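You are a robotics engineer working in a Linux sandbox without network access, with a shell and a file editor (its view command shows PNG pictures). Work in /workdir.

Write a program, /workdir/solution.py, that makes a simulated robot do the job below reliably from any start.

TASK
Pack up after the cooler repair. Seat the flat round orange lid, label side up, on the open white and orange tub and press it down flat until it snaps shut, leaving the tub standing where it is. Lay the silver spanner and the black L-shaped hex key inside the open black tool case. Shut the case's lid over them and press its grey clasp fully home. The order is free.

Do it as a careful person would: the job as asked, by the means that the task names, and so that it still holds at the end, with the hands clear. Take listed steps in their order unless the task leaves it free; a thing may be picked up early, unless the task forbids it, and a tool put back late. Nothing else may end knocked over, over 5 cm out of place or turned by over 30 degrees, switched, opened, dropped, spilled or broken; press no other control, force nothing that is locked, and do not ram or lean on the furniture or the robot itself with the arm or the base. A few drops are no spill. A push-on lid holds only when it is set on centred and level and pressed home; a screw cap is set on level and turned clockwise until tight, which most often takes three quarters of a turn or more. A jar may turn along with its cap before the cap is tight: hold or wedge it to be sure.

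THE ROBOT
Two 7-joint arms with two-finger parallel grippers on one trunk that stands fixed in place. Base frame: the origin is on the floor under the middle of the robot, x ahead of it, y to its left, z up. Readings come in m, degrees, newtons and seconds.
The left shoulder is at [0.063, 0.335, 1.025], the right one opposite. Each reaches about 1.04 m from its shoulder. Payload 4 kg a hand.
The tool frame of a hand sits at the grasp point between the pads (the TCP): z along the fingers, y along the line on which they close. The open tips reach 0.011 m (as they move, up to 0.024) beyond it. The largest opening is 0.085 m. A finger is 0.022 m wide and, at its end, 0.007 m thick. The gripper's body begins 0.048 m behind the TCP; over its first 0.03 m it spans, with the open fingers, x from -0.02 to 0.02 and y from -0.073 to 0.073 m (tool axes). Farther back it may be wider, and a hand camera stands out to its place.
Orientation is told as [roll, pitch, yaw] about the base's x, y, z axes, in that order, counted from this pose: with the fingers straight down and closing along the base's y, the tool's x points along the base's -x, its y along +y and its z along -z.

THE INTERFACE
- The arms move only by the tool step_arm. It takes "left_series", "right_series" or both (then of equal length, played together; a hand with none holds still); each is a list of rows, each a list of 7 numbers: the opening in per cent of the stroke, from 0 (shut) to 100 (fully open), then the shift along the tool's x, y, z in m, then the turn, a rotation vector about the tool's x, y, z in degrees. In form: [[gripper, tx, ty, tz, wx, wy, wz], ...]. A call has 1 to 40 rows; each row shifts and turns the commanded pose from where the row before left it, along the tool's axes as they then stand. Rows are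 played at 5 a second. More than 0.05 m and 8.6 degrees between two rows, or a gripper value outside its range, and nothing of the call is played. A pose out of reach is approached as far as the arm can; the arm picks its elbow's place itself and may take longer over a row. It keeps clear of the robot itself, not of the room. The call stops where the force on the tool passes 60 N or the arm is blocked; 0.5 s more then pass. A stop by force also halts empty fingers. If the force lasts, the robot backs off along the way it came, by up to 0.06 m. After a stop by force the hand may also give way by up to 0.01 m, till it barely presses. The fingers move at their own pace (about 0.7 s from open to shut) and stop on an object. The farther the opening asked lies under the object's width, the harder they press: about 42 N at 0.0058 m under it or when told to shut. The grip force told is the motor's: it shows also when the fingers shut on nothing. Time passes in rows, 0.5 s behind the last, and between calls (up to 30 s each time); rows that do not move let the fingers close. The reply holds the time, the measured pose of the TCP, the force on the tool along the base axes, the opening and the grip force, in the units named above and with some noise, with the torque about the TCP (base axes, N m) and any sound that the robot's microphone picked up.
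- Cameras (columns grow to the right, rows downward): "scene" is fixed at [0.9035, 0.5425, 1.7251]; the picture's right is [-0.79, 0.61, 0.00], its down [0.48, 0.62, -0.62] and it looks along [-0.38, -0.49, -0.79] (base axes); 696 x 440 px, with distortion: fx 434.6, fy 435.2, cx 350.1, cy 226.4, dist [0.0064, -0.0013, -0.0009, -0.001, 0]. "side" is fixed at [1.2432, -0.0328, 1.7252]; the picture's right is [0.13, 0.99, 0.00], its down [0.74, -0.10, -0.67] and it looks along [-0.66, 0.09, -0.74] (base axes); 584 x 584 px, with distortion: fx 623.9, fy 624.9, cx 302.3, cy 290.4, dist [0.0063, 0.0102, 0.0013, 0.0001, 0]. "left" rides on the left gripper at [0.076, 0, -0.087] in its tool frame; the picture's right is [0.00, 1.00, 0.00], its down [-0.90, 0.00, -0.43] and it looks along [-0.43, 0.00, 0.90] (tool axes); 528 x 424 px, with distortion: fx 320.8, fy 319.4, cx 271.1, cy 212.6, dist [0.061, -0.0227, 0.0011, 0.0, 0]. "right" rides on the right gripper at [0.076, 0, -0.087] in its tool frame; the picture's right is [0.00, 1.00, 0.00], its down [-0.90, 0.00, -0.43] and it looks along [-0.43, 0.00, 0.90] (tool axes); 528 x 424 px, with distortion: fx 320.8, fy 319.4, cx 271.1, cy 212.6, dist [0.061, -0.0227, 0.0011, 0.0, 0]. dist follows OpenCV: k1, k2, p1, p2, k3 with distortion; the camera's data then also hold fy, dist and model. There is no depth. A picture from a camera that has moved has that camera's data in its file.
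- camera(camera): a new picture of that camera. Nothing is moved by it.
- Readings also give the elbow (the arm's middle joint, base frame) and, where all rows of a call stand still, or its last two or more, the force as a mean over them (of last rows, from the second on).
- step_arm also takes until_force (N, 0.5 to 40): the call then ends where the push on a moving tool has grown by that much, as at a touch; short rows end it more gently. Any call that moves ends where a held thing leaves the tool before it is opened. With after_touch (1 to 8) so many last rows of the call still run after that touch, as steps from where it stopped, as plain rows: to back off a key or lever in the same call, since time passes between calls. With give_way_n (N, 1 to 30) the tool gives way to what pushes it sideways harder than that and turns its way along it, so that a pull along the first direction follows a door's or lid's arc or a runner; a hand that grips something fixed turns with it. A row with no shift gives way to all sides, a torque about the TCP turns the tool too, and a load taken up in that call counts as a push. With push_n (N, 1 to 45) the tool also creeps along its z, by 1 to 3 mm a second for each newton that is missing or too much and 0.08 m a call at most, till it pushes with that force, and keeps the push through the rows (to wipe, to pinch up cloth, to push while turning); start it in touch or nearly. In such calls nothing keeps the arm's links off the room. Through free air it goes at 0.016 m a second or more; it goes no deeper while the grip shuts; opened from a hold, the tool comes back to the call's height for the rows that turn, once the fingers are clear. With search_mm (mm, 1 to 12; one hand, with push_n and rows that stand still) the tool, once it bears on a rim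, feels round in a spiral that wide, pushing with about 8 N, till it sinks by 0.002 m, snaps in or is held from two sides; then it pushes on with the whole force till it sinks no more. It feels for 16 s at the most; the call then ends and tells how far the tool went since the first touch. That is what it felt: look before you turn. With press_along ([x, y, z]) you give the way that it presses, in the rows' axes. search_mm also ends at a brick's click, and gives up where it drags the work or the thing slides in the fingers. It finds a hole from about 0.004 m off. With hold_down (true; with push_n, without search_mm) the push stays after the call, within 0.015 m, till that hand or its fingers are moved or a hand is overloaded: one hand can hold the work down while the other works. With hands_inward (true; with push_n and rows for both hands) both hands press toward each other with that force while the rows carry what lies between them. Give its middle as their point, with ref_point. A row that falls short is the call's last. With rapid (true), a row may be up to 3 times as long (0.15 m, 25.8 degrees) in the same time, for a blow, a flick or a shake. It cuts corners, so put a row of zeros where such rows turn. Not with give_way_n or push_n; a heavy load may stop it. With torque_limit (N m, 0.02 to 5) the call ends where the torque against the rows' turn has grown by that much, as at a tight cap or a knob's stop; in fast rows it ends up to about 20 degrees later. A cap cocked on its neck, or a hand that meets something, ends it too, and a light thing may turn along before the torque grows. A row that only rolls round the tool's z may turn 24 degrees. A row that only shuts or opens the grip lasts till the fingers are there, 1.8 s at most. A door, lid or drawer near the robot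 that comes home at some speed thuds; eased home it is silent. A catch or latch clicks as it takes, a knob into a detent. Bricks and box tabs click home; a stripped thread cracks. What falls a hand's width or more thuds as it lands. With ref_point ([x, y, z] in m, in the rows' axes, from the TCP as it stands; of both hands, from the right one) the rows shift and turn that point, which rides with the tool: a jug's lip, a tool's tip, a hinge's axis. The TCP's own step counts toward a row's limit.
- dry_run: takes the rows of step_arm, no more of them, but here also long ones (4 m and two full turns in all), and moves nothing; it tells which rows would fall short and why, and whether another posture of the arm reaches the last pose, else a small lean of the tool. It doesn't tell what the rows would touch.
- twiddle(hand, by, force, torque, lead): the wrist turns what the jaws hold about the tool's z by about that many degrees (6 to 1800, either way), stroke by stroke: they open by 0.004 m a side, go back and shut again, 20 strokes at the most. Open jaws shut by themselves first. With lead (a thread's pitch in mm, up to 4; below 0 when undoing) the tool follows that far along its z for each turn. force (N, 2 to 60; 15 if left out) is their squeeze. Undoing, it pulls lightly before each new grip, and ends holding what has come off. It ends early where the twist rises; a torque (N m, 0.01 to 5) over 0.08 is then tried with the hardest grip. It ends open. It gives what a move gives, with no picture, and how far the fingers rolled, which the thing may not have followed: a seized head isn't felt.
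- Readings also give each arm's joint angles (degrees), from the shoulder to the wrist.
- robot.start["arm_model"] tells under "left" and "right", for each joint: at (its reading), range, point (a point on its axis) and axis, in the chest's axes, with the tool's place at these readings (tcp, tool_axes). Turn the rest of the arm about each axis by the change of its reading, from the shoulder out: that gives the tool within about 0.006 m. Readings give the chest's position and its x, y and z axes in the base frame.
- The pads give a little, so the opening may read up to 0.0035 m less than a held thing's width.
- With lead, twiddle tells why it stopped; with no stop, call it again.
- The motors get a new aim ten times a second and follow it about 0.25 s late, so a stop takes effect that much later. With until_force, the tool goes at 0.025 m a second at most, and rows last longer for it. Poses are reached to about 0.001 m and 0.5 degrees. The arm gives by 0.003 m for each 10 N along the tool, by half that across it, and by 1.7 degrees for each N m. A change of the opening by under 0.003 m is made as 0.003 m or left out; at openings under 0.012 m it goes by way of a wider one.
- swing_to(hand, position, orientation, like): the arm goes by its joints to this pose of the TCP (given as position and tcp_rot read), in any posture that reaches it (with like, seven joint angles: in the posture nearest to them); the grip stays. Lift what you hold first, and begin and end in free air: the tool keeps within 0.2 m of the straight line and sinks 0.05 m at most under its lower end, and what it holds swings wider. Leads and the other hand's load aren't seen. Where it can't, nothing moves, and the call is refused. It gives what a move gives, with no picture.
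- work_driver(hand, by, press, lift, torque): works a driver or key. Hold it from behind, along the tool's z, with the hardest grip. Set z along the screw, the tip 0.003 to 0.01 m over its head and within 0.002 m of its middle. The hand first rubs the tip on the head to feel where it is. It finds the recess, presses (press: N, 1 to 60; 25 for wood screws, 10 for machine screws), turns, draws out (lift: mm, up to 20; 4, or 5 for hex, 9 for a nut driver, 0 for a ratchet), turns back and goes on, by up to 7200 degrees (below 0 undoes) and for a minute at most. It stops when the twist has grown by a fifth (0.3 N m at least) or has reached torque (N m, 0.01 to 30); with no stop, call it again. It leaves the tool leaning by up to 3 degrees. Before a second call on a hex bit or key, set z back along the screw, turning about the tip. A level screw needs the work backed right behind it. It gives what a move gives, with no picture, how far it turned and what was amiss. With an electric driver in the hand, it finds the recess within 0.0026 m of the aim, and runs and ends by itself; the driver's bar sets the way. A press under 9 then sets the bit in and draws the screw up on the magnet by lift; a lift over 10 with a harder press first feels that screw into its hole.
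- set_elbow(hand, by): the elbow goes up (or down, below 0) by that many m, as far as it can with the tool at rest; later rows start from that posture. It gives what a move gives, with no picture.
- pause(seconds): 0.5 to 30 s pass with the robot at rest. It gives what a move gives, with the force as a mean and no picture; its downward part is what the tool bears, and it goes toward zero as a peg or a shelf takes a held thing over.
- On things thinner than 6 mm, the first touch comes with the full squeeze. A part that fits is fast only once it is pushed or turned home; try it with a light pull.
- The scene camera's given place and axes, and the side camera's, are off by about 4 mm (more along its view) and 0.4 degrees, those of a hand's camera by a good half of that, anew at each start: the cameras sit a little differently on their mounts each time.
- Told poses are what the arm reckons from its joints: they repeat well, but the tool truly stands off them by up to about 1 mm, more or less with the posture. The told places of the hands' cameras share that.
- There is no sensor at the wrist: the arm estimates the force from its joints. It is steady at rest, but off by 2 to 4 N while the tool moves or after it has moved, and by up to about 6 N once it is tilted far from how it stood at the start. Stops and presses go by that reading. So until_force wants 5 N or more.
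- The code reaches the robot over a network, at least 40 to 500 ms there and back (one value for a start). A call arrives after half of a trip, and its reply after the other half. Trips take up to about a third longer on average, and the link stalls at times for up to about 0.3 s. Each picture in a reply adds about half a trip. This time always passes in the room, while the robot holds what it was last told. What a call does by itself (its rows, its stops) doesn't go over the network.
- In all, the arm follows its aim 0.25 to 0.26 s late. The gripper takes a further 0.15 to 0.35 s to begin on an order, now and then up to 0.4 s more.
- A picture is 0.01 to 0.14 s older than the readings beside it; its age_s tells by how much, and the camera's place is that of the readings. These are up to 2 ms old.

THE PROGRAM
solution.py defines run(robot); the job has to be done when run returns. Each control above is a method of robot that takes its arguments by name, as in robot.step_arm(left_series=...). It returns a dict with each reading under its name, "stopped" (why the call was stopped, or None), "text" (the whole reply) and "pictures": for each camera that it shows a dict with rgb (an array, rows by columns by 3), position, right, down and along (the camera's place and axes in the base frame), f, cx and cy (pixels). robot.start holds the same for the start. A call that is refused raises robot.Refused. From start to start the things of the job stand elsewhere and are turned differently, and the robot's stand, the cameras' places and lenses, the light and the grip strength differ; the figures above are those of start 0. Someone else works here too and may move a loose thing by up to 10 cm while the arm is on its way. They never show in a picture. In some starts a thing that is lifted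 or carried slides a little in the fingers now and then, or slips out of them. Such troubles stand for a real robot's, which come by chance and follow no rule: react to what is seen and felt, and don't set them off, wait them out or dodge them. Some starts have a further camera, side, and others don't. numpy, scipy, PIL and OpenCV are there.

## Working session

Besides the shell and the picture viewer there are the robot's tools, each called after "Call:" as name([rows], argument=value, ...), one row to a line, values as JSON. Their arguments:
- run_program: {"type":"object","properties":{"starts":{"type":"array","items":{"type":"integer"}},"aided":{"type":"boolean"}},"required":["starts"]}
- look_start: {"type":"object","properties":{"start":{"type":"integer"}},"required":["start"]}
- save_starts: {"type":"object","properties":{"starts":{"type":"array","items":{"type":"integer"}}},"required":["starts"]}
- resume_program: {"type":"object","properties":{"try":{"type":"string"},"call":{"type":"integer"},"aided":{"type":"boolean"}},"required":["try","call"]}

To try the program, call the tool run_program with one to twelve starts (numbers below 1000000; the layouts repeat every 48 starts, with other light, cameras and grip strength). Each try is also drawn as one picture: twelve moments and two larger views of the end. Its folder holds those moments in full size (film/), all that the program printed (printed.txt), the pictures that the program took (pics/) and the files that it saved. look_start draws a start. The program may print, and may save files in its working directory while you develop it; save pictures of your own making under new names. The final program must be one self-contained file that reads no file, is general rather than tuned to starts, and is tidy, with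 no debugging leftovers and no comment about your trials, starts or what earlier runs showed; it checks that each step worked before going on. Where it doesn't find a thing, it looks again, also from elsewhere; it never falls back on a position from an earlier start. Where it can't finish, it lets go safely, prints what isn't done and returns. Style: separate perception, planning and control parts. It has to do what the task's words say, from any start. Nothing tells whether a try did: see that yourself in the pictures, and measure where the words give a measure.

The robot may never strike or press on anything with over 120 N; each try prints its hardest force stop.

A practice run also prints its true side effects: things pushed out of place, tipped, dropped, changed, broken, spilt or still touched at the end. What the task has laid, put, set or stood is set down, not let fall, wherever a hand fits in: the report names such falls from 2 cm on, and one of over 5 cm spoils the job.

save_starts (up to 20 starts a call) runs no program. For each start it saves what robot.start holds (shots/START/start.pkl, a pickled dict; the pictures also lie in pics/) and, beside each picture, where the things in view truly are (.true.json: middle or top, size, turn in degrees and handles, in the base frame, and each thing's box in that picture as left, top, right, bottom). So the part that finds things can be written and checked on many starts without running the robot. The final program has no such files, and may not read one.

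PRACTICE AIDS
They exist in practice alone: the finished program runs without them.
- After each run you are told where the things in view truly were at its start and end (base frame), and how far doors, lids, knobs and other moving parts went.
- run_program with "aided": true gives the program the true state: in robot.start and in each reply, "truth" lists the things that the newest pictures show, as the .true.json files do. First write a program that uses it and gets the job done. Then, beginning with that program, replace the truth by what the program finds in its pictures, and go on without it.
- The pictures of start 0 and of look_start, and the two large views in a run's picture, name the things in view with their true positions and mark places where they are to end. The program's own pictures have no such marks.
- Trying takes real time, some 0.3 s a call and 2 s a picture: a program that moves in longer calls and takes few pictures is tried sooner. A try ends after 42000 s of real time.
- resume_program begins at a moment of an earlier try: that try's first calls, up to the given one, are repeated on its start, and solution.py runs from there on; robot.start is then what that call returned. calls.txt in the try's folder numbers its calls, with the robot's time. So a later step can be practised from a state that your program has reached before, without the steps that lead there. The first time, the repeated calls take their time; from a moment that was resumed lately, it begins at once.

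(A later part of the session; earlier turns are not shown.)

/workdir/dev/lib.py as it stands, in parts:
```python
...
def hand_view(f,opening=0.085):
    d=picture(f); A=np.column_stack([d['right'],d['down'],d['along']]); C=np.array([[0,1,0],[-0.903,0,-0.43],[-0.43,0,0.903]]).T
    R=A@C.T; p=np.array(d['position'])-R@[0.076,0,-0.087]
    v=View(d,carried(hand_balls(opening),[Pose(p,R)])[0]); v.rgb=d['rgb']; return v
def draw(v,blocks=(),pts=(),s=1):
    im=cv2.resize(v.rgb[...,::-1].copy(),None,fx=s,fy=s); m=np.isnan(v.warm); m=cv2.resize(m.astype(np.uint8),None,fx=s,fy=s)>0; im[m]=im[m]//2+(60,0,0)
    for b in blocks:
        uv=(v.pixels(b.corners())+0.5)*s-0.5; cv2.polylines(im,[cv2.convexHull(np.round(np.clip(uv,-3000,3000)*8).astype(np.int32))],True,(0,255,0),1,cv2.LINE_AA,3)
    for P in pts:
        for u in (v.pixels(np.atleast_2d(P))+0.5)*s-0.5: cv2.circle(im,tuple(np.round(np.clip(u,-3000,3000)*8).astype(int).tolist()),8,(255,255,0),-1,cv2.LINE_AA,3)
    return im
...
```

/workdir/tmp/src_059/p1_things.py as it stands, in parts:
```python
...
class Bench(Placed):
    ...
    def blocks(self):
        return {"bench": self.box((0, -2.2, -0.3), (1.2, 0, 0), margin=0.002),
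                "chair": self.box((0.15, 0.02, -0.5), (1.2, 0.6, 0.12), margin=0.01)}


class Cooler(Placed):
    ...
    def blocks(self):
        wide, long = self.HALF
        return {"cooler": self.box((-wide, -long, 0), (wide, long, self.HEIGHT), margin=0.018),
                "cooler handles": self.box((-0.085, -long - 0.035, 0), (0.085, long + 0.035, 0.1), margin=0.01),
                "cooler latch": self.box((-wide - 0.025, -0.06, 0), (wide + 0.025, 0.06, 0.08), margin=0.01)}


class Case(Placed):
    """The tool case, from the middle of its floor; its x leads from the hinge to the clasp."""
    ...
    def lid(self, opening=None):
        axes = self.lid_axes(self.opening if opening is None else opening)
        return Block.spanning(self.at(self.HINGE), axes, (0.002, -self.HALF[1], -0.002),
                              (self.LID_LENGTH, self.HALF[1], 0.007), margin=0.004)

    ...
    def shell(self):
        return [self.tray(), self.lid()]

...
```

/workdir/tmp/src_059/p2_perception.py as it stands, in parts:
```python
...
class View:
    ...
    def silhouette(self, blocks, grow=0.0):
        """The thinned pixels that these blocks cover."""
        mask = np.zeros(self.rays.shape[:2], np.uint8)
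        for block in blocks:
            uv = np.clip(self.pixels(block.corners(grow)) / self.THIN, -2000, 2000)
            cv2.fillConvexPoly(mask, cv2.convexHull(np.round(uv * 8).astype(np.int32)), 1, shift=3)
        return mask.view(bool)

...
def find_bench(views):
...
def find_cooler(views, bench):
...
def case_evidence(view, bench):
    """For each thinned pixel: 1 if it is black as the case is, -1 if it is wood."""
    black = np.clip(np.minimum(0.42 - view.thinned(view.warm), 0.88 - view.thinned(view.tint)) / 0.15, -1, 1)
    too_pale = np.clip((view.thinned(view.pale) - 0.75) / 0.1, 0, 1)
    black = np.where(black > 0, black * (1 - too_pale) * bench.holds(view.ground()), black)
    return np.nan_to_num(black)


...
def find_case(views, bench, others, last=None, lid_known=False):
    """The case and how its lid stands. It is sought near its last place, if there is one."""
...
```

```bash
cd /workdir && sed -n 430,830p src/p4*.py
```

```text
        raise Setback(f"the fingers met something beside the {tool.kind.name}")
    body.follow(hand, [past], body.SLOW, until_force=8)
    scene.swept.append(tool)
    body.move(hand, away, body.BRISK)


def free_tool(station, tool, plan):
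    """Draws the tool away from what hems it in, with a finger tip."""
    body, hand, (_, down, drawn, *away) = station.body, station.go(plan).hand, plan.poses
    body.grip(hand, 0)
    come_down_on(body, hand, shifted(down, 0.003 * UP), tool.kind.name, 0.012)
    station.scene.case_handled = True
    station.scene.last_known[tool.kind] = tool.origin + drawn.p - down.p
    body.follow(hand, [shifted(body.aims[hand], drawn.p - down.p)], 0.006, push_n=12,
                press_along=(-UP @ down.R).tolist())
    body.aims[hand] = body.pose(hand)
    body.move(hand, away, body.BRISK)


def check_stowed(station, hand, laid):
    """Looks at the tool that has just been laid in the case."""
    body, scene, kind = station.body, station.scene, laid.kind
    body.grip(hand, STROKE)
    if station.case_has_left():
        raise Setback("the case is not where it was")
    tool = find_tool([station.view(hand)], kind, scene, laid.origin, IN_CASE) or laid
    if scene.case.bears(tool):
        raise Setback(f"the {kind.name} does not lie flat in the case")
    return tool


def bring_within_reach(station, tool):
    """Moves a tool that cannot be taken to the case from where it lies."""
    scene, planner = station.scene, station.planner()
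    relay = plan_tool_transfer(planner, scene, tool, relay_options)
    if relay:
        return transfer_tool(station, tool, relay, relay_options)
    for move, options in ((sweep_tool, sweeping_options), (rake_tool, raking_options), (free_tool, freeing_options)):
        plan = planner.best(options(planner, scene, tool))
        if plan:
            return move(station, tool, plan)
    raise Setback(f"no way to reach the {tool.kind.name}")


def stow_tool(station, kind):
    """Lays the tool in the case, or else brings it to where that can be done; tells whether it is in."""
    scene = station.scene
    station.case()
    station.case_has_left()
    tool = seen(scene.seen_close.pop(kind, None) or scene.tools.get(kind) or station.look_for(kind), kind.name)
    plan = plan_tool_transfer(station.planner(), scene, tool, stowing_options)
    if plan:
        scene.stowed[kind] = check_stowed(station, plan.hand, transfer_tool(station, tool, plan, stowing_options))
    elif tool.level == IN_CASE and not scene.may_lean(tool):
        scene.stowed[kind] = tool
    else:
        bring_within_reach(station, tool)
    return kind in scene.stowed


# ---------------------------------------------------------------- the case

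def shut_case(station):
    """Takes the lid's edge loosely between the fingers and eases it down."""
    body, scene = station.body, station.scene
    plan = station.go_by(lowering_options(scene.case), "reach the case's lid")
    hand, (_, astride, *arc, sliding_off, away) = plan.hand, plan.poses
    station.confirm_case(hand)
    body.move(hand, [backed_off(astride, 0.035)], body.BRISK)
    if body.feel(hand, astride, 8):
        raise Setback("the fingers met the case's lid")
    body.grip(hand, plan.opening)
    body.move(hand, arc, 0.006)
    body.move(hand, [sliding_off], body.CREEPING)
    body.move(hand, [away], body.BRISK)
    scene.case = Case(*scene.case.origin[:2], scene.case.yaw, 0)


def come_down_on(body, hand, pose, name, slack=0.005):
    """The finger tips feel for a top, which they should find in this pose."""
    body.move(hand, [shifted(pose, 0.016 * UP)], body.BRISK)
    body.feel(hand, shifted(pose, -0.01 * UP))
    if abs(body.pose(hand).p[2] - pose.p[2]) > slack:
        raise Setback(f"the {name} is not felt where it should be")


def draw_along(body, hand, shift, depth):
    """The finger tips bear on what they touch, by aiming this deep into it, and slide it."""
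    bearing = shifted(body.pose(hand), -depth * UP)
    drawn = shifted(bearing, shift + 0.003 * unit(shift))   # the arm lags under the drag
    body.follow(hand, [bearing, drawn], 0.006)
    return drawn


def drag_case(station, shift):
    body, scene = station.body, station.scene
    plan = station.go_by(case_drag_options(station.planner(), station.case(), shift), "slide the case")
    hand, down = plan.hand, plan.poses[2]
    station.confirm_case(hand)
    body.grip(hand, plan.opening)
    come_down_on(body, hand, down, "shut case", 0.007)
    draw_along(body, hand, shift, 0.012)
    scene.move_case(scene.case.put(*(scene.case.origin + shift)[:2], scene.case.yaw))
    scene.case_handled = True
    body.ease_off(hand, 0.04 * UP)
    body.move(hand, plan.poses[-1:], body.BRISK)


def hold_case(station, pinch):
    """The other hand bears on the shut lid, so that the case stays put when its clasp is pressed."""
    body = station.body
    plan = station.go(planned(plan_holding(station.planner(), pinch, station.scene.case), "hold the case"))
    body.grip(plan.hand, 0)
    come_down_on(body, plan.hand, plan.poses[-1], "shut case")
    station.scene.case_handled = True
    firmest = min(body.arms[plan.hand].firmest_push(plan.poses[-1].p), 45 if station.scene.clasp_is_stiff else 38)
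    for force in (firmest, 0.8 * firmest, 0.6 * firmest):
        body.press(plan.hand, -UP, 0.7 * force)
        if body.press(plan.hand, -UP, force, hold_down=True):
            return plan
    raise Setback("the case cannot be held down")


def raise_flap(body, case, pinch):
    """Pinches the flap lightly and swings it up, unless it stands up already."""
    hand = pinch.hand
    above, beside, *arc = clasp_lift(case, pinch.lean, pinch.side)
    body.grip(hand, PINCH_OPENING)
    body.move(hand, [above], body.BRISK)
    if body.feel(hand, beside, 8):
        raise Setback("the fingers met something over the clasp")
    body.grip(hand, Case.FLAP_WIDTH - 0.0025)
    if body.width(hand) > Case.FLAP_WIDTH + 0.004:
        raise Setback("the fingers hold something wider than the clasp")
    if body.width(hand) > Case.FLAP_WIDTH - 0.002:
        body.follow(hand, arc, 0.002)
    body.grip(hand, PINCH_OPENING)


def press_clasp(body, case, pinch):
    """Presses ever harder on the raised flap, until it clicks or the case slides off."""
    hand, ahead = pinch.hand, case.axes[:, 0]
    before = clasp_push(case, pinch.lean, pinch.side)
    body.move(hand, [shifted(before, 0.006 * ahead)], body.SLOW)
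    body.grip(hand, 0)
    body.feel(hand, shifted(before, -0.04 * ahead), 8)
    if pinch.lean < 0:      # the tips' edge bears on the flap: higher up it has more leverage
        body.ease_off(hand, 0.006 * ahead)
        higher = shifted(body.aims[hand], (before.p[2] + 0.007 - body.aims[hand].p[2]) * UP)
        body.move(hand, [higher], body.SLOW)
        body.feel(hand, shifted(higher, -0.015 * ahead), 8)
    downward = np.clip((pinch.lean + 8) / 80, 0, 0.27)    # just enough not to ride up the flap
    for force in (15, 22, 28, 33, 37, 41, 45):
        kept = body.press(hand, unit(-ahead - downward * UP), force, rows=8)
        if not kept or "click" in body.sounds or (before.p - body.pose(hand).p) @ ahead > 0.06:
            break
    body.ease_off(hand, 0.04 * unit(ahead + 0.25 * UP))
    body.move(hand, pinch.poses[:1], body.BRISK)


def close_clasp(station):
    """Does the next thing toward a clasped case, and tells whether the clasp has clicked home."""
    body, scene = station.body, station.scene
    if station.case().opening > 0:
        shut_case(station)
        return False
    shift = planned(plan_case_shift(station.planner(), scene), "reach the clasp")
    if shift.any():
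        drag_case(station, shift)
        return False
    pinch = station.go(planned(plan_clasping(station.planner(), scene.case), "reach the clasp"))
    station.confirm_case(pinch.hand)
    hold = hold_case(station, pinch)
    station.confirm_case(pinch.hand)
    body.sounds.clear()
    with station.forgiving(lambda: "click" in body.sounds):
        raise_flap(body, scene.case, pinch)
        press_clasp(body, scene.case, pinch)
        body.ease_off(hold.hand, 0.05 * UP)
        body.move(hold.hand, hold.poses[:1], body.BRISK)
    if "click" not in body.sounds:
        scene.clasp_is_stiff = True
        raise Setback("the clasp did not click")
    return True


def put_case_back(station):
    """Slides the case back if the robot has moved it, and tells whether it was seen in its place."""
    shift = station.scene.case_home - station.case().origin
    if np.linalg.norm(shift) < 0.02:
        return True
    drag_case(station, shift)
    return False


# ---------------------------------------------------------------- the orange lid

def slide_lid(station):
    """Draws the lid with a finger tip until its rim juts over the bench's edge."""
    body, scene = station.body, station.scene
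    goal = planned(plan_lid_slide(station.planner(), scene), "take the lid")
    plan = station.go_by(stroke_options(station.planner(), [scene.lid, goal], ("lid", "bench")), "slide the lid")
    hand, R = plan.hand, plan.poses[0].R
    for _ in range(4):
        view = station.view(hand)
        lid = find_lying_lid(view, scene)
        if lid is None or level_gap(lid, scene.lid) > 0.025:
            raise Setback("the lid is not where it was")
        scene.lid, scene.bench = lid, find_bench_edge(view, scene.bench, goal)
        if abs(scene.bench.depth(lid) - OVER_EDGE) < 0.005 and level_gap(lid, goal) < 0.02:
            return station.park(hand)
        goal = goal - (scene.bench.depth(goal) - OVER_EDGE) * scene.bench.axes[:, 0]
        body.grip(hand, 0)
        come_down_on(body, hand, tip_on(lid - scene.lid_upturned * LID_SKIRT * UP, R), "lid")
        drawn = draw_along(body, hand, goal - lid, 0.003)
        body.move(hand, [shifted(drawn, 0.02 * UP), backed_off(drawn, 0.12)], body.BRISK)
        body.grip(hand, STROKE)
        scene.lid = goal
    raise Setback("the lid does not follow the finger")


def take_lid(station):
    """Grips the jutting lid by its rim; gives the plan, and the lid's place in the hand's axes."""
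    body, scene = station.body, station.scene
    plan = station.go(planned(plan_lid_grip(station.planner(), scene, scene.lid), "take the lid"))
    hand, grip = plan.hand, plan.poses[1]
    body.grip(hand, plan.opening)
    if body.feel(hand, grip, 8) and not body.is_at(hand, grip, 0.003):
        raise Setback("the fingers met something at the lid")
    body.grip(hand, 0)
    if not holds(body, hand, LID_HEIGHT):
        raise Setback("the lid is not in the fingers")
    return plan, label_in_hand(scene.lid, scene.lid_upturned, grip)


def see_held_lid(station, hand, in_hand, view):
    """The lid's place in the hand's axes as this picture shows it, or None."""
    pose = station.body.pose(hand)
    expected = pose.p + pose.R @ in_hand
    lid = find_lid([view], station.scene, [expected[2] - BENCH], expected)
    if lid is not None and level_gap(lid, expected) < 0.045:
        return (lid - pose.p) @ pose.R
    return None


def bring_lid(station, hand, in_hand):
    """Brings the lid beside the tub, where the other hand's camera sees both; gives them and the picture."""
    body, scene, watcher = station.body, station.scene, other_hand(hand)
    R, eyes = body.aims[hand].R, []
    for _ in range(4):
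        plan = station.go_by(lid_place_options(hand, scene.tub, in_hand, R), "bring the lid to the tub")
        station.go(planned(plan_watching(station.planner(), plan, scene.tub, eyes), "watch the lid"))
        view = station.view(watcher)
        held, tub = see_held_lid(station, hand, in_hand, view), find_tub([view], scene)
        if held is None or tub is None:
            eyes.append(view.eye)
        elif level_gap(tub, scene.tub) < 0.02:
            return held, tub, view
        else:
            in_hand, scene.tub = held, tub
        station.park(watcher)
    raise Setback("lid and tub are not seen side by side")


def lower_lid(station, hand, in_hand):
    """Lowers the lid onto the tub's rim, watched all the way; gives the tub and the poses that follow."""
    body = station.body
    in_hand, tub, first_view = bring_lid(station, hand, in_hand)
    R = body.aims[hand].R
    body.move(hand, lid_place_poses(tub, in_hand, R)[1:2], body.SLOW)
    held = see_held_lid(station, hand, in_hand, station.view(other_hand(hand)))
    in_hand = in_hand if held is None else held
    hover, above, laid, *rest = lid_place_poses(tub, in_hand, R)
    body.move(hand, [above], body.SLOW)
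    body.feel(hand, laid, 8)
    hiding = [lid_block(pose.p + R @ in_hand) for pose in (hover, laid)]
    tub_stands = looks_unchanged(first_view, station.view(other_hand(hand)), tub_block(tub), hiding)
    if not (tub_stands and holds(body, hand, LID_HEIGHT)):
        body.move(hand, [above, shifted(hover, 0.02 * UP)], body.SLOW)
        raise Setback("the lid has slipped out" if tub_stands else "the tub is not where it was")
    return tub, rest


def return_lid(station, hand, in_hand, R):
    """Lays the held lid back on the bench; R are axes of the hand in which its label is up."""
    body = station.body
    with contextlib.suppress(Setback):
        station.park(other_hand(hand))
    for _ in range(3):
        with contextlib.suppress(Setback):
            if holds(body, hand, LID_HEIGHT):
                options = lid_return_options(station.scene.bench, hand, in_hand, R)
                _, above, down, away = station.go_anyhow(options, "put the lid back").poses
                body.move(hand, [above], body.SLOW)
                body.feel(hand, down, 8)
                body.grip(hand, LID_OPENING)
                del station.at_work[hand]
                body.move(hand, [away], body.SLOW)
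                station.scene.lid = on_bench(*(down.p + down.R @ in_hand)[:2], LID_HEIGHT)


def lay_lid(station):
    """Carries the lid to the tub, lays it on the rim and pushes it on into its seat."""
    body, scene = station.body, station.scene
    taking, in_hand = take_lid(station)
    hand, scene.lid = taking.hand, None
    try:
        body.move(hand, taking.poses[2:], body.SLOW)
        tub, (clear, before, pushed, away) = lower_lid(station, hand, in_hand)
    except Setback:
        if holds(body, hand, LID_HEIGHT):
            return_lid(station, hand, in_hand, taking.poses[-1].R)
        raise
    body.grip(hand, LID_OPENING)
    body.move(hand, [clear], body.SLOW)
    body.grip(hand, 0)
    body.move(hand, [before], body.SLOW)
    body.follow(hand, [pushed], 0.002, until_force=10)
    body.move(hand, [before, away], body.SLOW)
    lid = seen(find_lid([station.view(other_hand(hand))], scene, [LID_ON_TUB], tub), "lid")
    if level_gap(lid, tub) > 0.03:
        raise Setback("the lid is not on the tub")
    scene.lid = scene.tub + lid - tub
    station.park(other_hand(hand), hand)


def feel_lid_slope(body, hand, R, middle):
    """Feels round the lid's middle; gives the direction in which it rises, times the height that it gains."""
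    heights = []
    for way in LID_PROBES:
        come_down_on(body, hand, tip_on(middle + way, R), "lid", 0.009)
        heights.append(body.pose(hand).p[2])
        body.ease_off(hand, 0.014 * UP)
    return np.mean([2 * height * unit(way) for height, way in zip(heights, LID_PROBES)], axis=0)


def seat_lid(body, hand, R, lid, middle):
    """Draws the loose lid until it drops level into its seat.

    Off the middle, its skirt rests on the rim, and the side to which it has to go stands higher.
    A finger tip on that side rocks it level, so that it slides without catching.
    """
    for _ in range(5):
        slope = feel_lid_slope(body, hand, R, middle)
        if np.linalg.norm(slope) < 0.0008:
            return
        come_down_on(body, hand, tip_on(lid + 0.035 * unit(slope), R), "lid", 0.009)
        draw_along(body, hand, max(level_gap(lid, middle), 0.005) * unit(slope), 0.003)
        body.ease_off(hand, 0.016 * UP)
        lid = middle
    raise Setback("the lid does not lie level on the tub")


def press_until_snap(body, hand):
    """Presses down ever harder; with short pushes, where the arm is too far out to keep the force up."""
    steady = True
    for force in (15, 22, 28, 33, 39, 45):
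        steady = steady and body.press(hand, -UP, force)
        if not steady and "snap" not in body.sounds:
            body.press_briefly(hand, -UP, 1.1 * force)
        if "snap" in body.sounds:
            return


def press_lid(station):
    """A finger tip seats the loose lid, and presses on its middle until it snaps."""
    body, scene = station.body, station.scene
    plan = station.go_by(lid_press_options(station.planner(), scene.lid), "press the lid")
    hand, R = plan.hand, plan.poses[0].R
    lid = find_lid([station.view(hand)], scene, [LID_ON_TUB], scene.lid)
    if lid is None or level_gap(lid, scene.lid) > 0.02:
        raise Setback("the tub is not where it was")
    middle = lid + (scene.tub - scene.lid) * (1, 1, 0)
    body.sounds.clear()
    with station.forgiving(lambda: "snap" in body.sounds):
        body.grip(hand, 0)
        seat_lid(body, hand, R, lid, middle)
        come_down_on(body, hand, tip_on(middle, R), "lid", 0.008)
        press_until_snap(body, hand)
        body.ease_off(hand, 0.04 * UP)
        body.move(hand, plan.poses[-2:], body.BRISK)
    if "snap" not in body.sounds:
        raise Setback("the lid did not snap")


def seal_tub(station):
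    """Puts the lid on the tub, if it is not there, and snaps it shut."""
    seen(station.scene.lid, "lid")
    seen(station.scene.tub, "tub")
    if not station.scene.lid_is_on_tub():
        slide_lid(station)
        lay_lid(station)
    press_lid(station)
    return True
```

```bash
cd /workdir && cat src/p1*.py; cat dev/lib.py; cat dev/t_close.py
```

```text
# ================================================================ the things' shapes

BENCH = 0.880               # height of the bench top
LID_RADIUS = 0.059
LID_HEIGHT = 0.0095
LID_SKIRT = 0.007           # how deep the lid is hollow from below
LABEL_RADIUS = 0.0415
TUB_RADIUS = 0.055
TUB_HEIGHT = 0.089
LID_ON_TUB = 0.094          # height of the lid's top while it lies loose on the tub


def on_bench(x, y, height=0.0):
    return np.array([x, y, BENCH + height])


def upright_cylinder(foot, radius, height, margin=0.005):
    return Block(foot + UP * height / 2, (0, 0, height / 2), radius=radius, margin=margin)


def tub_block(rim):
    return upright_cylinder(on_bench(*rim[:2]), TUB_RADIUS, TUB_HEIGHT)


def lid_block(top):
    return upright_cylinder(top - UP * LID_HEIGHT, LID_RADIUS, LID_HEIGHT, margin=0.002)


class Placed:
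    """Something that stands on the bench, with its own level axes."""

    def __init__(self, x, y, yaw):
        self.origin, self.yaw, self.axes = on_bench(x, y), yaw, yawed(yaw)

    def at(self, *local):
        return self.origin + np.array(local, float).squeeze() @ self.axes.T

    def box(self, low, high, **more):
        return Block.spanning(self.origin, self.axes, low, high, **more)

    def moved_from(self, before):
        """How far it has moved, with a turn counted at a tenth of a metre from its middle."""
        return level_gap(self.origin, before.origin) + 0.1 * np.radians(abs(wrapped(self.yaw - before.yaw)))


class Bench(Placed):
    """The bench, from its front left corner; its x leads inward from the front edge."""

    def depth(self, points):
        return (points - self.origin) @ self.axes[:, 0]

    def holds(self, points):
        local = (points - self.origin) @ self.axes
        return (local[..., 0] > 0) & (local[..., 1] < 0)

    def blocks(self):
        return {"bench": self.box((0, -2.2, -0.3), (1.2, 0, 0), margin=0.002),
                "chair": self.box((0.15, 0.02, -0.5), (1.2, 0.6, 0.12), margin=0.01)}


class Cooler(Placed):
    HALF = np.array([0.162, 0.275])
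    RED_HEIGHT, HEIGHT = 0.19, 0.315

    def red_part(self):
        return self.box((*-self.HALF, 0), (*self.HALF, self.RED_HEIGHT))

    def blocks(self):
        wide, long = self.HALF
        return {"cooler": self.box((-wide, -long, 0), (wide, long, self.HEIGHT), margin=0.018),
                "cooler handles": self.box((-0.085, -long - 0.035, 0), (0.085, long + 0.035, 0.1), margin=0.01),
                "cooler latch": self.box((-wide - 0.025, -0.06, 0), (wide + 0.025, 0.06, 0.08), margin=0.01)}


class Case(Placed):
    """The tool case, from the middle of its floor; its x leads from the hinge to the clasp."""
    HALF = np.array([0.098, 0.129])
    INNER = np.array([0.09, 0.12])
    FLOOR, WALL, TOP = 0.004, 0.026, 0.035
    HINGE = np.array([-0.101, 0.0, 0.028])
    CLASP = np.array([0.1035, 0.0, 0.012])
    FLAP_LENGTH, FLAP_WIDTH = 0.030, 0.028
    LID_LENGTH = 0.2
    STAYS_OPEN = (90, 105)      # the lid stands by itself between these angles
    LIDS = ("case lid", "case lid laid back")   # names of the blocks for those two places of the lid

    def __init__(self, x, y, yaw, opening, opening_in_doubt=False):
        super().__init__(x, y, yaw)
        self.opening, self.opening_in_doubt = opening, opening_in_doubt

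    def put(self, x, y, yaw):
        return Case(x, y, yaw, self.opening, self.opening_in_doubt)

    def lid_axes(self, opening):
        c, s = cos(opening), sin(opening)
        return self.axes @ np.array([[c, 0, -s], [0, 1, 0], [s, 0, c]])

    def tray(self):
        return self.box((*-self.HALF, 0), (*self.HALF, self.WALL), margin=0.002)

    def lid(self, opening=None):
        axes = self.lid_axes(self.opening if opening is None else opening)
        return Block.spanning(self.at(self.HINGE), axes, (0.002, -self.HALF[1], -0.002),
                              (self.LID_LENGTH, self.HALF[1], 0.007), margin=0.004)

    def lids(self):
        """The lid, in all the places where it may be."""
        return [self.lid(opening) for opening in (self.STAYS_OPEN if self.opening_in_doubt else [self.opening])]

    def shell(self):
        return [self.tray(), self.lid()]

    def outlined(self):
        """The blocks whose edges show against the bench, each with the spacing of the points to look at."""
        body = self.box((*-self.HALF, 0.004), (*self.HALF, (self.WALL if self.opening else self.TOP) - 0.001))
        flap = self.box((self.HALF[0], -self.FLAP_WIDTH / 2, 0.012), (0.133, self.FLAP_WIDTH / 2, 0.019))
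        return [(body, 0.014), (flap, 0.004)]

    def floor(self):
        return self.box((*-self.INNER, self.FLOOR), (*self.INNER, self.FLOOR))

    def flap(self):
        """The clasp, as it sticks out when it is open."""
        half = self.FLAP_WIDTH / 2
        return self.box((self.HALF[0], -half, 0.006), (self.CLASP[0] + self.FLAP_LENGTH, half, 0.016), margin=0.002)

    def handle(self):
        return self.box((-0.055, -self.HALF[1] - 0.037, 0), (0.055, -self.HALF[1], 0.02), margin=0.002)

    def blocks(self):
        lids = dict(zip(self.LIDS, self.lids()))
        return {"case": self.tray(), "case handle": self.handle(), "clasp": self.flap(), **lids}

    def room_inside(self, points):
        """How far these points lie inside the walls, at the least."""
        return (self.INNER - np.abs((points - self.origin) @ self.axes)[..., :2]).min((-1, -2))

    def is_over_wall(self, points, slack=0.0):
        local = np.abs((points - self.origin) @ self.axes)[..., :2]
        return (local < self.HALF + slack).all(-1) & (local > self.INNER - slack).any(-1)

    def bears(self, tool):
        """Whether a wall may be under some part of the tool."""
        return self.is_over_wall(tool.outline(), 0.002).any()

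    def crosses_wall(self, points, yaw):
        """Whether a bar at this yaw would cross the wall that is nearest to each point, not run along it."""
        nearest = np.abs(np.abs((points - self.origin) @ self.axes)[..., :2] - self.HALF).argmin(-1)
        return np.abs(heading(yaw) @ self.axes)[nearest] > sin(25)

    def level_at(self, point):
        """The height of what is under the point: the case's floor, or the bench."""
        return self.FLOOR if self.room_inside(point[None]) > -0.004 else 0.0

    def walls(self):
        (x, y), (far_x, far_y) = self.INNER, self.HALF
        spans = (((x, -far_y), (far_x, far_y)), ((-far_x, -far_y), (-x, far_y)),
                 ((-far_x, y), (far_x, far_y)), ((-far_x, -far_y), (far_x, -y)))
        return [self.box((*low, 0), (*high, self.WALL)) for low, high in spans]


ON_BENCH, IN_CASE, ACROSS_WALL = 0.0, Case.FLOOR, 0.017    # the levels at which a tool's middle may lie


class Tool(Placed):
    """A flat tool, from the place where it is best gripped; its x runs along the shaft."""

    def __init__(self, kind, x, y, yaw, mirrored=False, level=ON_BENCH):
        super().__init__(x, y, yaw)
        self.kind, self.mirrored = kind, mirrored
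        self.level = level      # of what it lies on, or its lower end

    def outline(self):
        """Points along the tool's middle line."""
        return self.at(self.kind.spine * (1, -1 if self.mirrored else 1, 0))

    def block(self):
        spine = self.kind.spine * (1, -1 if self.mirrored else 1, 0)
        rim = (self.kind.grip_width / 2, self.kind.grip_width, 0)
        return self.box(spine.min(0) - rim, spine.max(0) + rim + (self.level + self.kind.thickness) * UP)

    def near_ends(self):
        """Points on its top, a finger's half width short of each end."""
        points = np.array([(*place, 0) - 0.013 * heading(yaw) for place, yaw in self.kind.ends])
        return self.at(points * (1, -1 if self.mirrored else 1, 0)) + (self.level + self.kind.thickness) * UP

    def put(self, origin, spin):
        return Tool(self.kind, *origin[:2], self.yaw + spin, self.mirrored, self.level)

    def riding(self, before, after):
        """Where it lies once the thing that it lies in has moved."""
        return self.put(after.at((self.origin - before.origin) @ before.axes), after.yaw - before.yaw)


class ToolKind:
    """A tool's shape: straight bars (from, to, width), and free ends (place, direction)."""

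    def __init__(self, name, bars, ends, grip_width, thickness):
        self.name, self.grip_width, self.thickness = name, grip_width, thickness
        self.bars, self.ends = bars, ends
        self.spine = np.vstack([np.linspace((*a, 0), (*b, 0), 13) for a, b, _ in bars])


SPANNER = ToolKind("spanner", [((-0.072, 0), (0.072, 0), 0.012)],
                   [((-0.074, 0), 180), ((0.074, 0), 0)], grip_width=0.011, thickness=0.007)
HEX_KEY = ToolKind("hex key", [((-0.054, 0), (0.036, 0), 0.005), ((0.038, 0.006), (0.038, 0.031), 0.005)],
                   [((-0.055, 0), 180), ((0.038, 0.033), 90)], grip_width=0.005, thickness=0.005)
TOOLS = (SPANNER, HEX_KEY)


def on_spanner(x, y):
    """Which of these points lie on a spanner whose jaw points along x."""
    ring, jaw = np.hypot(x + 0.0645, y), np.hypot(x - 0.062, y)
    shank = (np.abs(y) < 0.0052 + 0.015 * x) & (np.abs(x) < 0.057)
    return shank | ((ring > 0.005) & (ring < 0.0095)) | ((jaw < 0.013) & ((x < 0.061) | (np.abs(y) > 0.0055)))


class Scene:
    """What is known of the bench and the things on it. Of lid and tub: the middle of the top.

    tools holds those that lie on the bench, stowed those that lie in the case, by their kind.
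    """

    def __init__(self):
        self.bench = self.cooler = self.case = self.tub = self.lid = None
        self.tools, self.stowed, self.clutter = {}, {}, []
        self.seen_close = {}        # tools that a close look has shown elsewhere than they were thought to be
        self.last_known = {}        # for each kind of tool, the place where it was last seen or held
        self.swept = []             # tools, as they lay when a finger went along the top of the case's wall
        self.case_in_sight = self.clasp_is_stiff = self.lid_upturned = False
        self.case_home = None       # where the case is to be left
        self.case_handled = False   # whether the robot has touched it since it was last seen

    def lid_is_on_tub(self):
        return self.lid is not None and self.lid[2] > BENCH + TUB_HEIGHT

    def may_lean(self, tool):
        """Whether the tool may lean on the case's wall; one that a sweep has left alone does not."""
        return self.case.bears(tool) and all(level_gap(tool.origin, old.origin) > 0.008 for old in self.swept)

    def move_case(self, case):
        if self.case is None:
            self.case_home = case.origin
        elif not self.case_handled and level_gap(case.origin, self.case.origin) > 0.02:
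            self.case_home = self.case_home + case.origin - self.case.origin    # someone else wants it there
        self.stowed = {kind: tool.riding(self.case, case) for kind, tool in self.stowed.items()}
        self.case, self.case_handled = case, False

    def blocks(self):
        blocks = {f"clutter {i}": block for i, block in enumerate(self.clutter)}
        for thing in (self.bench, self.cooler, self.case):
            blocks.update(thing.blocks() if thing else {})
        if self.tub is not None:
            blocks["tub"] = tub_block(self.tub)
        if self.lid is not None:
            blocks["lid"] = lid_block(self.lid)
        return blocks

    def standing(self, but=()):
        """The things on the bench, which hide it from a camera."""
        return [block for name, block in self.blocks().items()
                if not name.startswith(("bench", "chair", "clutter", *but))]


import glob,json,pickle,time,sys,os,warnings
def source(parts='p0 p1 p2 p3'):
    return ''.join(open(glob.glob(f'/workdir/src/{p}_*.py')[0]).read() for p in parts.split())
exec(source())
def picture(f):
    d=json.load(open(f.replace('.png','.json'))); d['rgb']=cv2.imread(f)[...,::-1].copy(); return d
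def hand_view(f,opening=0.085):
    d=picture(f); A=np.column_stack([d['right'],d['down'],d['along']]); C=np.array([[0,1,0],[-0.903,0,-0.43],[-0.43,0,0.903]]).T
    R=A@C.T; p=np.array(d['position'])-R@[0.076,0,-0.087]
    v=View(d,carried(hand_balls(opening),[Pose(p,R)])[0]); v.rgb=d['rgb']; return v
def draw(v,blocks=(),pts=(),s=1):
    im=cv2.resize(v.rgb[...,::-1].copy(),None,fx=s,fy=s); m=np.isnan(v.warm); m=cv2.resize(m.astype(np.uint8),None,fx=s,fy=s)>0; im[m]=im[m]//2+(60,0,0)
    for b in blocks:
        uv=(v.pixels(b.corners())+0.5)*s-0.5; cv2.polylines(im,[cv2.convexHull(np.round(np.clip(uv,-3000,3000)*8).astype(np.int32))],True,(0,255,0),1,cv2.LINE_AA,3)
    for P in pts:
        for u in (v.pixels(np.atleast_2d(P))+0.5)*s-0.5: cv2.circle(im,tuple(np.round(np.clip(u,-3000,3000)*8).astype(int).tolist()),8,(255,255,0),-1,cv2.LINE_AA,3)
    return im
def true_case(T):
    L=T['tool case lid']; f=np.cross([0,0,1],L['axis']); yaw=yaw_of(f)
    if 'tool case clasp' in T: yaw=yaw_of(np.array(T['tool case clasp']['pivot'])-L['pivot'])
    c=np.array(L['pivot'])+0.101*heading(yaw); return Case(c[0],c[1],yaw,L['now'])
def wrap(a,m=360): return (a+m/2)%m-m/2
sys.path.insert(0,'/workdir/dev')
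from lay import layout
def true_scene(n):
    T=layout(n); st=pickle.load(open(f'/workdir/shots/{n}/start.pkl','rb')); sc=Scene()
    V=[View(st['pictures'][c],np.zeros((0,4))) for c in st['pictures'] if c not in HANDS]
    if 'lid' in T: lid=np.array(T['lid']['centre'])
    else: lid=max((on_bench(x,y,LID_HEIGHT) for x in np.arange(0.37,0.58,0.05) for y in(0.22,0.27,0.32)),key=lambda c:max(climb(lambda p:label_agreement(v,c+[*p,0]),(0,0),(0.004,0.004),1)[1] for v in V))
    lid[2]=BENCH+LID_HEIGHT; sc.lid=lid; sc.bench=Bench(lid[0]-0.09,lid[1]+0.33,0); sc.cooler=Cooler(*(sc.bench.origin[:2]+[0.606,-0.935]),16)
    sc.case=true_case(T); sc.tub=on_bench(*T['hand cleaner tub']['centre'][:2],TUB_HEIGHT); sc.clutter=[upright_cylinder(on_bench(lid[0]+0.41,lid[1]+0.09),0.07,0.05)]
    for k in(SPANNER,HEX_KEY):
        t=T[k.name]; c=np.array(t['centre'])+(yawed(t['yaw'])@[0.007,-0.0155,0] if k is HEX_KEY else 0); sc.tools[k]=Tool(k,c[0],c[1],t['yaw'])
    return st,sc
def tool_sighting(view,kind,scene,around,level): return ToolSearch(view,kind,scene,level).sighting(around)
exec(open('/workdir/dev/lib.py').read())
warnings.simplefilter('ignore')
out=[]
for s,a,b,c,true,lid in((103,'101_left','102_right','107_right',(0.671,0.002,155),(0.52,0.27)),(110,'107_left','108_right','113_right',(0.618,-0.071,-66),(0.47,0.27))):
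    P=f'/workdir/runs/057_start{s}/pics/'
    V=[hand_view(P+f+'.png') for f in(a,b)]; bench=find_bench(V); cooler=find_cooler(V,bench)
    others=list(cooler.blocks().values())
    last=find_case(V,bench,others,Case(*true,92)); print(s,last.origin.round(3),round(last.yaw,1),round(last.opening,1),last.opening_in_doubt)
    v=hand_view(P+c+'.png'); w=case_evidence(v,bench); w=np.where(v.silhouette(others),np.minimum(w,0),w)
    for op in(90,92,97,105,last.opening):
        k=Case(*last.origin[:2],last.yaw,op); bl=w[v.silhouette(k.shell())]; print('   ',round(op,1),bl.sum().round(),(bl.sum()/np.abs(bl).sum()).round(2),len(bl), find_case([v],bench,others,k,True) is not None)
    out+=[draw(v,last.shell()),cv2.resize(np.repeat((127+127*w).astype(np.uint8)[...,None],3,2),v.shape[::-1],interpolation=0)]
cv2.imwrite('/workdir/tmp/m1.png',np.vstack([np.hstack(out[:2]),np.hstack(out[2:])]))
```

```bash
cd /workdir && cat > dev/t_38.py <<'E'
exec(open('/workdir/dev/lib.py').read())
warnings.simplefilter('ignore')
P='/workdir/runs/059_start38/pics/'
V=[hand_view(P+f+'.png') for f in('008_left','009_right','013_left')]; bench=find_bench(V); cooler=find_cooler(V,bench)
print(bench.origin,bench.yaw,cooler.origin,cooler.yaw)
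others=list(cooler.blocks().values())
c=find_case(V,bench,others); print(c.origin.round(3),c.yaw,c.opening,c.opening_in_doubt)
out=[]
for a,b in(('118_left','119_right'),):
    V=[hand_view(P+f+'.png') for f in(a,b)]
    k=find_case(V,bench,others,c); print(k.origin.round(3),k.yaw,k.opening,k.opening_in_doubt)
    out+=[draw(v,k.shell()) for v in V]
for f in('125_left','134_left'):
    v=hand_view(P+f+'.png'); out.append(draw(v,k.shell()))
cv2.imwrite('/workdir/tmp/m1.png',np.vstack([np.hstack(out[:2]),np.hstack(out[2:])]))
E
python3 dev/t_38.py; ls runs/059_start38/pics | grep png | sed -n 40,75p | tr '\n' ' '; sed -n 110,160p runs/059_start38/calls.txt | cut -c1-150; cat runs/059_start38/printed.txt
```

```text
[0.431   0.59825 0.88   ] 0.0 [ 1.03696973 -0.33508224  0.88      ] 16.5
[0.726 0.103 0.88 ] 179.3 90.0 False
[0.726 0.103 0.88 ] 179.50000000000003 90.0 False
134_left.png 142_scene.png 143_side.png 146_scene.png 147_side.png 153_scene.png 154_side.png 155_left.png 159_left.png 160_right.png 166_left.png 181_left.png 182_right.png 186_left.png 202_left.png 203_right.png 207_left.png 220_left.png 221_right.png 226_left.png 242_left.png 243_right.png 247_left.png 261_left.png 262_right.png 267_left.png 281_left.png 282_right.png 286_left.png 300_left.png 301_right.png 305_left.png 319_left.png 320_right.png 324_left.png 337_left.png 110 171.9 s dry_run
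111 172.0 s dry_run
112 176.4 s step_arm
113 180.0 s dry_run
114 180.1 s dry_run
115 184.5 s step_arm
116 185.5 s step_arm
117 185.6 s camera
118 188.1 s step_arm
119 189.8 s step_arm
120 191.9 s step_arm
121 192.9 s step_arm
122 194.8 s step_arm
123 196.8 s step_arm
124 197.0 s camera
125 197.3 s camera
126 198.1 s dry_run
127 201.4 s step_arm
128 201.5 s camera
129 201.8 s camera
130 203.0 s step_arm
131 205.1 s step_arm
132 206.5 s step_arm
133 208.8 s step_arm
134 210.8 s step_arm
135 210.9 s camera
136 211.2 s camera
137 211.5 s camera
138 212.0 s dry_run
139 212.2 s dry_run
140 215.4 s step_arm
141 215.6 s camera
142 215.8 s camera
143 219.2 s dry_run
144 219.3 s dry_run
145 223.9 s step_arm
146 224.7 s step_arm
147 224.9 s camera
148 227.3 s step_arm
149 231.1 s step_arm
150 232.7 s step_arm
151 241.4 s step_arm
152 247.6 s step_arm
153 250.1 s step_arm
154 251.8 s step_arm
155 252.1 s dry_run
156 252.2 s dry_run
157 253.8 s step_arm
158 256.9 s step_arm
159 257.7 s step_arm
160 257.9 s camera
setback: the spanner is not in the fingers
setback: the right hand was stopped: stopped in row 9 (right hand): the held thing left the tool; the commanded pose is now the measured one
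not done: the case is not shut and clasped
```

View /workdir/tmp/m1.png

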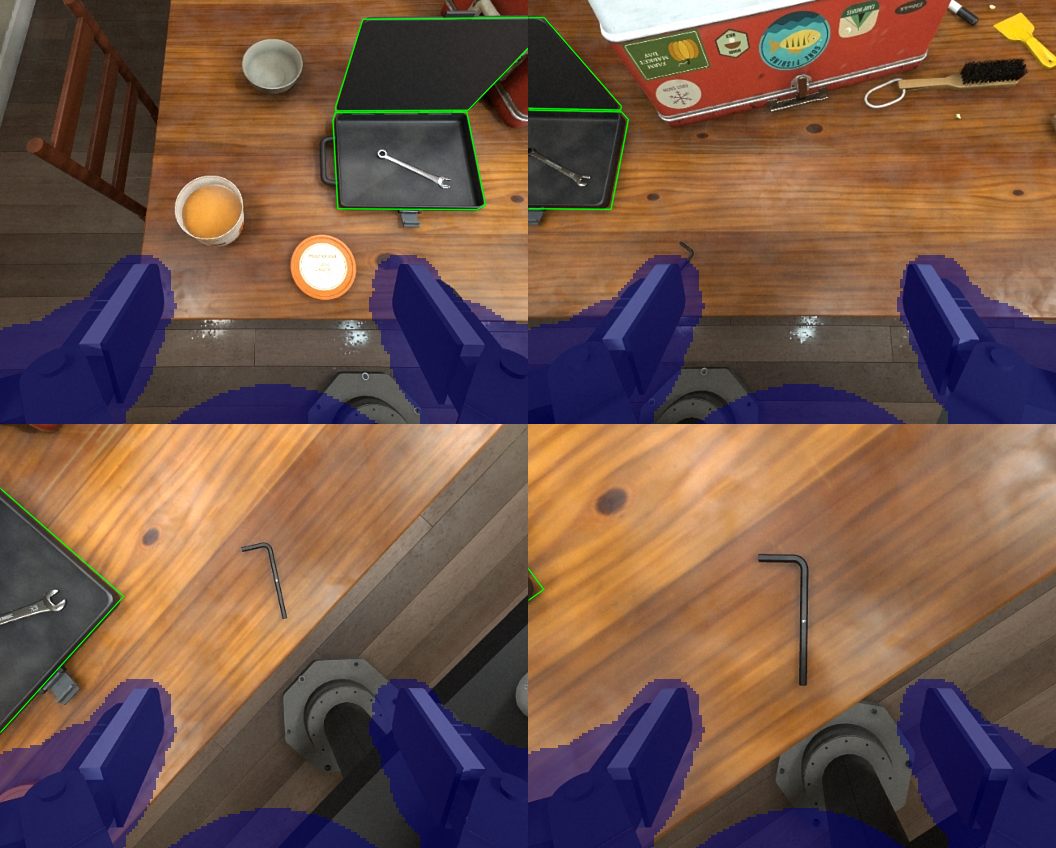

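```bash
cd /workdir && cat > dev/t_38.py <<'E'
exec(open('/workdir/dev/lib.py').read())
warnings.simplefilter('ignore')
P='/workdir/runs/059_start38/pics/'
V=[hand_view(P+f+'.png') for f in('008_left','009_right','013_left')]; bench=find_bench(V); cooler=find_cooler(V,bench)
others=list(cooler.blocks().values())
c=find_case(V,bench,others); print(c.origin.round(3),c.yaw,c.opening,c.opening_in_doubt)
out=[]
for a,b,d in(('159_left','160_right','166_left'),('181_left','182_right','186_left')):
    V=[hand_view(P+f+'.png') for f in(a,b)]
    k=find_case(V,bench,others,c); print(k.origin.round(3),k.yaw,k.opening,k.opening_in_doubt)
    v=hand_view(P+d+'.png')
    out+=[draw(V[0],k.shell()+[k.lid(105)]),draw(v,k.shell()+[k.lid(105)])]
    for op in(90,93,96,99,102,105):
        kk=Case(*k.origin[:2],k.yaw,op); t=[]
        for vv in V+[v]:
            w=case_evidence(vv,bench); w=np.where(vv.silhouette(others),np.minimum(w,0),w); t.append(w[vv.silhouette(kk.shell())].sum().round())
        print(op,t)
cv2.imwrite('/workdir/tmp/m1.png',np.vstack([np.hstack(out[:2]),np.hstack(out[2:])]))
E
python3 dev/t_38.py; grep -n "def straddle_poses" -B3 -A45 src/p3*.py
```

```text
[0.726 0.103 0.88 ] 179.3 90.0 False
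[0.727 0.101 0.88 ] 178.79999999999998 90.0 False
90 [np.float32(2526.0), np.float32(1473.0), np.float32(1826.0)]
93 [np.float32(2487.0), np.float32(1431.0), np.float32(1889.0)]
96 [np.float32(2397.0), np.float32(1374.0), np.float32(1730.0)]
99 [np.float32(2291.0), np.float32(1339.0), np.float32(1526.0)]
102 [np.float32(2237.0), np.float32(1297.0), np.float32(1313.0)]
105 [np.float32(2227.0), np.float32(1265.0), np.float32(1177.0)]
[0.726 0.104 0.88 ] 179.3 101.5 False
90 [np.float32(2533.0), np.float32(1535.0), np.float32(1254.0)]
93 [np.float32(2593.0), np.float32(1582.0), np.float32(1572.0)]
96 [np.float32(2648.0), np.float32(1635.0), np.float32(1907.0)]
99 [np.float32(2691.0), np.float32(1665.0), np.float32(2260.0)]
102 [np.float32(2720.0), np.float32(1696.0), np.float32(2574.0)]
105 [np.float32(2715.0), np.float32(1668.0), np.float32(2594.0)]
634-STRADDLE_OPENING = 0.046
635-
636-
637:def straddle_poses(case, side, z, radius, flip):
638-    """The open fingers take the lid's side edge between them, lower it and draw out from under it."""
639-    outward = side * case.axes[:, 1]
640-    nearly_shut = np.degrees((0.003 + 0.014 / np.hypot(z[0], z[1])) / radius)
641-    openings = np.linspace(np.mean(Case.STAYS_OPEN), nearly_shut, 11)
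642-    poses = []
643-    for opening, play, depth in zip(openings, [0.017, 0.008] + [0] * 9, [0.028] + [0.02] * 10):
644-        along, _, over = case.lid_axes(opening).T
645-        edge = case.at(Case.HINGE) + radius * along + Case.HALF[1] * outward - 0.002 * over
646-        y = unit(np.cross(z, along))
647-        y *= np.sign(y @ over)
648-        tcp = edge + (STRADDLE_OPENING / 2 - play) * y + (depth - tip_reach(STRADDLE_OPENING)) * z
649-        poses.append(Pose(tcp, np.column_stack([np.cross(flip * y, z), flip * y, z])))
650-    sliding_off = shifted(poses[-1], 0.026 * outward)
651-    return [backed_off(poses[0], 0.09), *poses, sliding_off, backed_off(sliding_off, 0.08)], openings
652-
653-
654-def lowering_options(case):
655-    body = hand_balls(STRADDLE_OPENING)[FINGER_BALLS:]
656-    for side, lean, swivel, radius, flip in itertools.product(
657-            (1, -1), (42, 52, 62), (0, -18, 18, -35, 35), (0.17, 0.13, 0.1), (1, -1)):
658-        z = leaning(lean, case.yaw - side * 90 + swivel)
659-        poses, openings = straddle_poses(case, side, z, radius, flip)
660-        balls = carried(body, poses[1:-2])
661-        room = min((case.lid(opening).distance(b[:, :3]) - b[:, 3]).min() for opening, b in zip(openings, balls))
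662-        if room > 0.004:
663-            for hand in HANDS:
664-                yield Option(abs(lean - 55) / 40 + (swivel / 40) ** 2 + 8 * (0.17 - radius), hand, poses,
665-                             STRADDLE_OPENING, ("case", "case handle"), Case.LIDS)
666-
667-
668-PINCH_OPENING = 0.043
669-
670-
671-def clasp_pose(case, R, out, up):
672-    """The pose in which the finger tips' edge toward the case is this far out and up from the clasp's pivot."""
673-    ahead = case.axes[:, 0]
674-    side = np.sign(R[:, 0] @ ahead) * FINGER_HALF_WIDTH * R[:, 0]
675-    return Pose(case.at(Case.CLASP) + out * ahead + up * UP + side - tip_reach(0.02) * R[:, 2], R)
676-
677-
678-def clasp_axes(case, lean, side):
679-    return tool_axes(leaning(lean, case.yaw), side * case.axes[:, 0])
680-
681-
682-def clasp_lift(case, lean, side):
```

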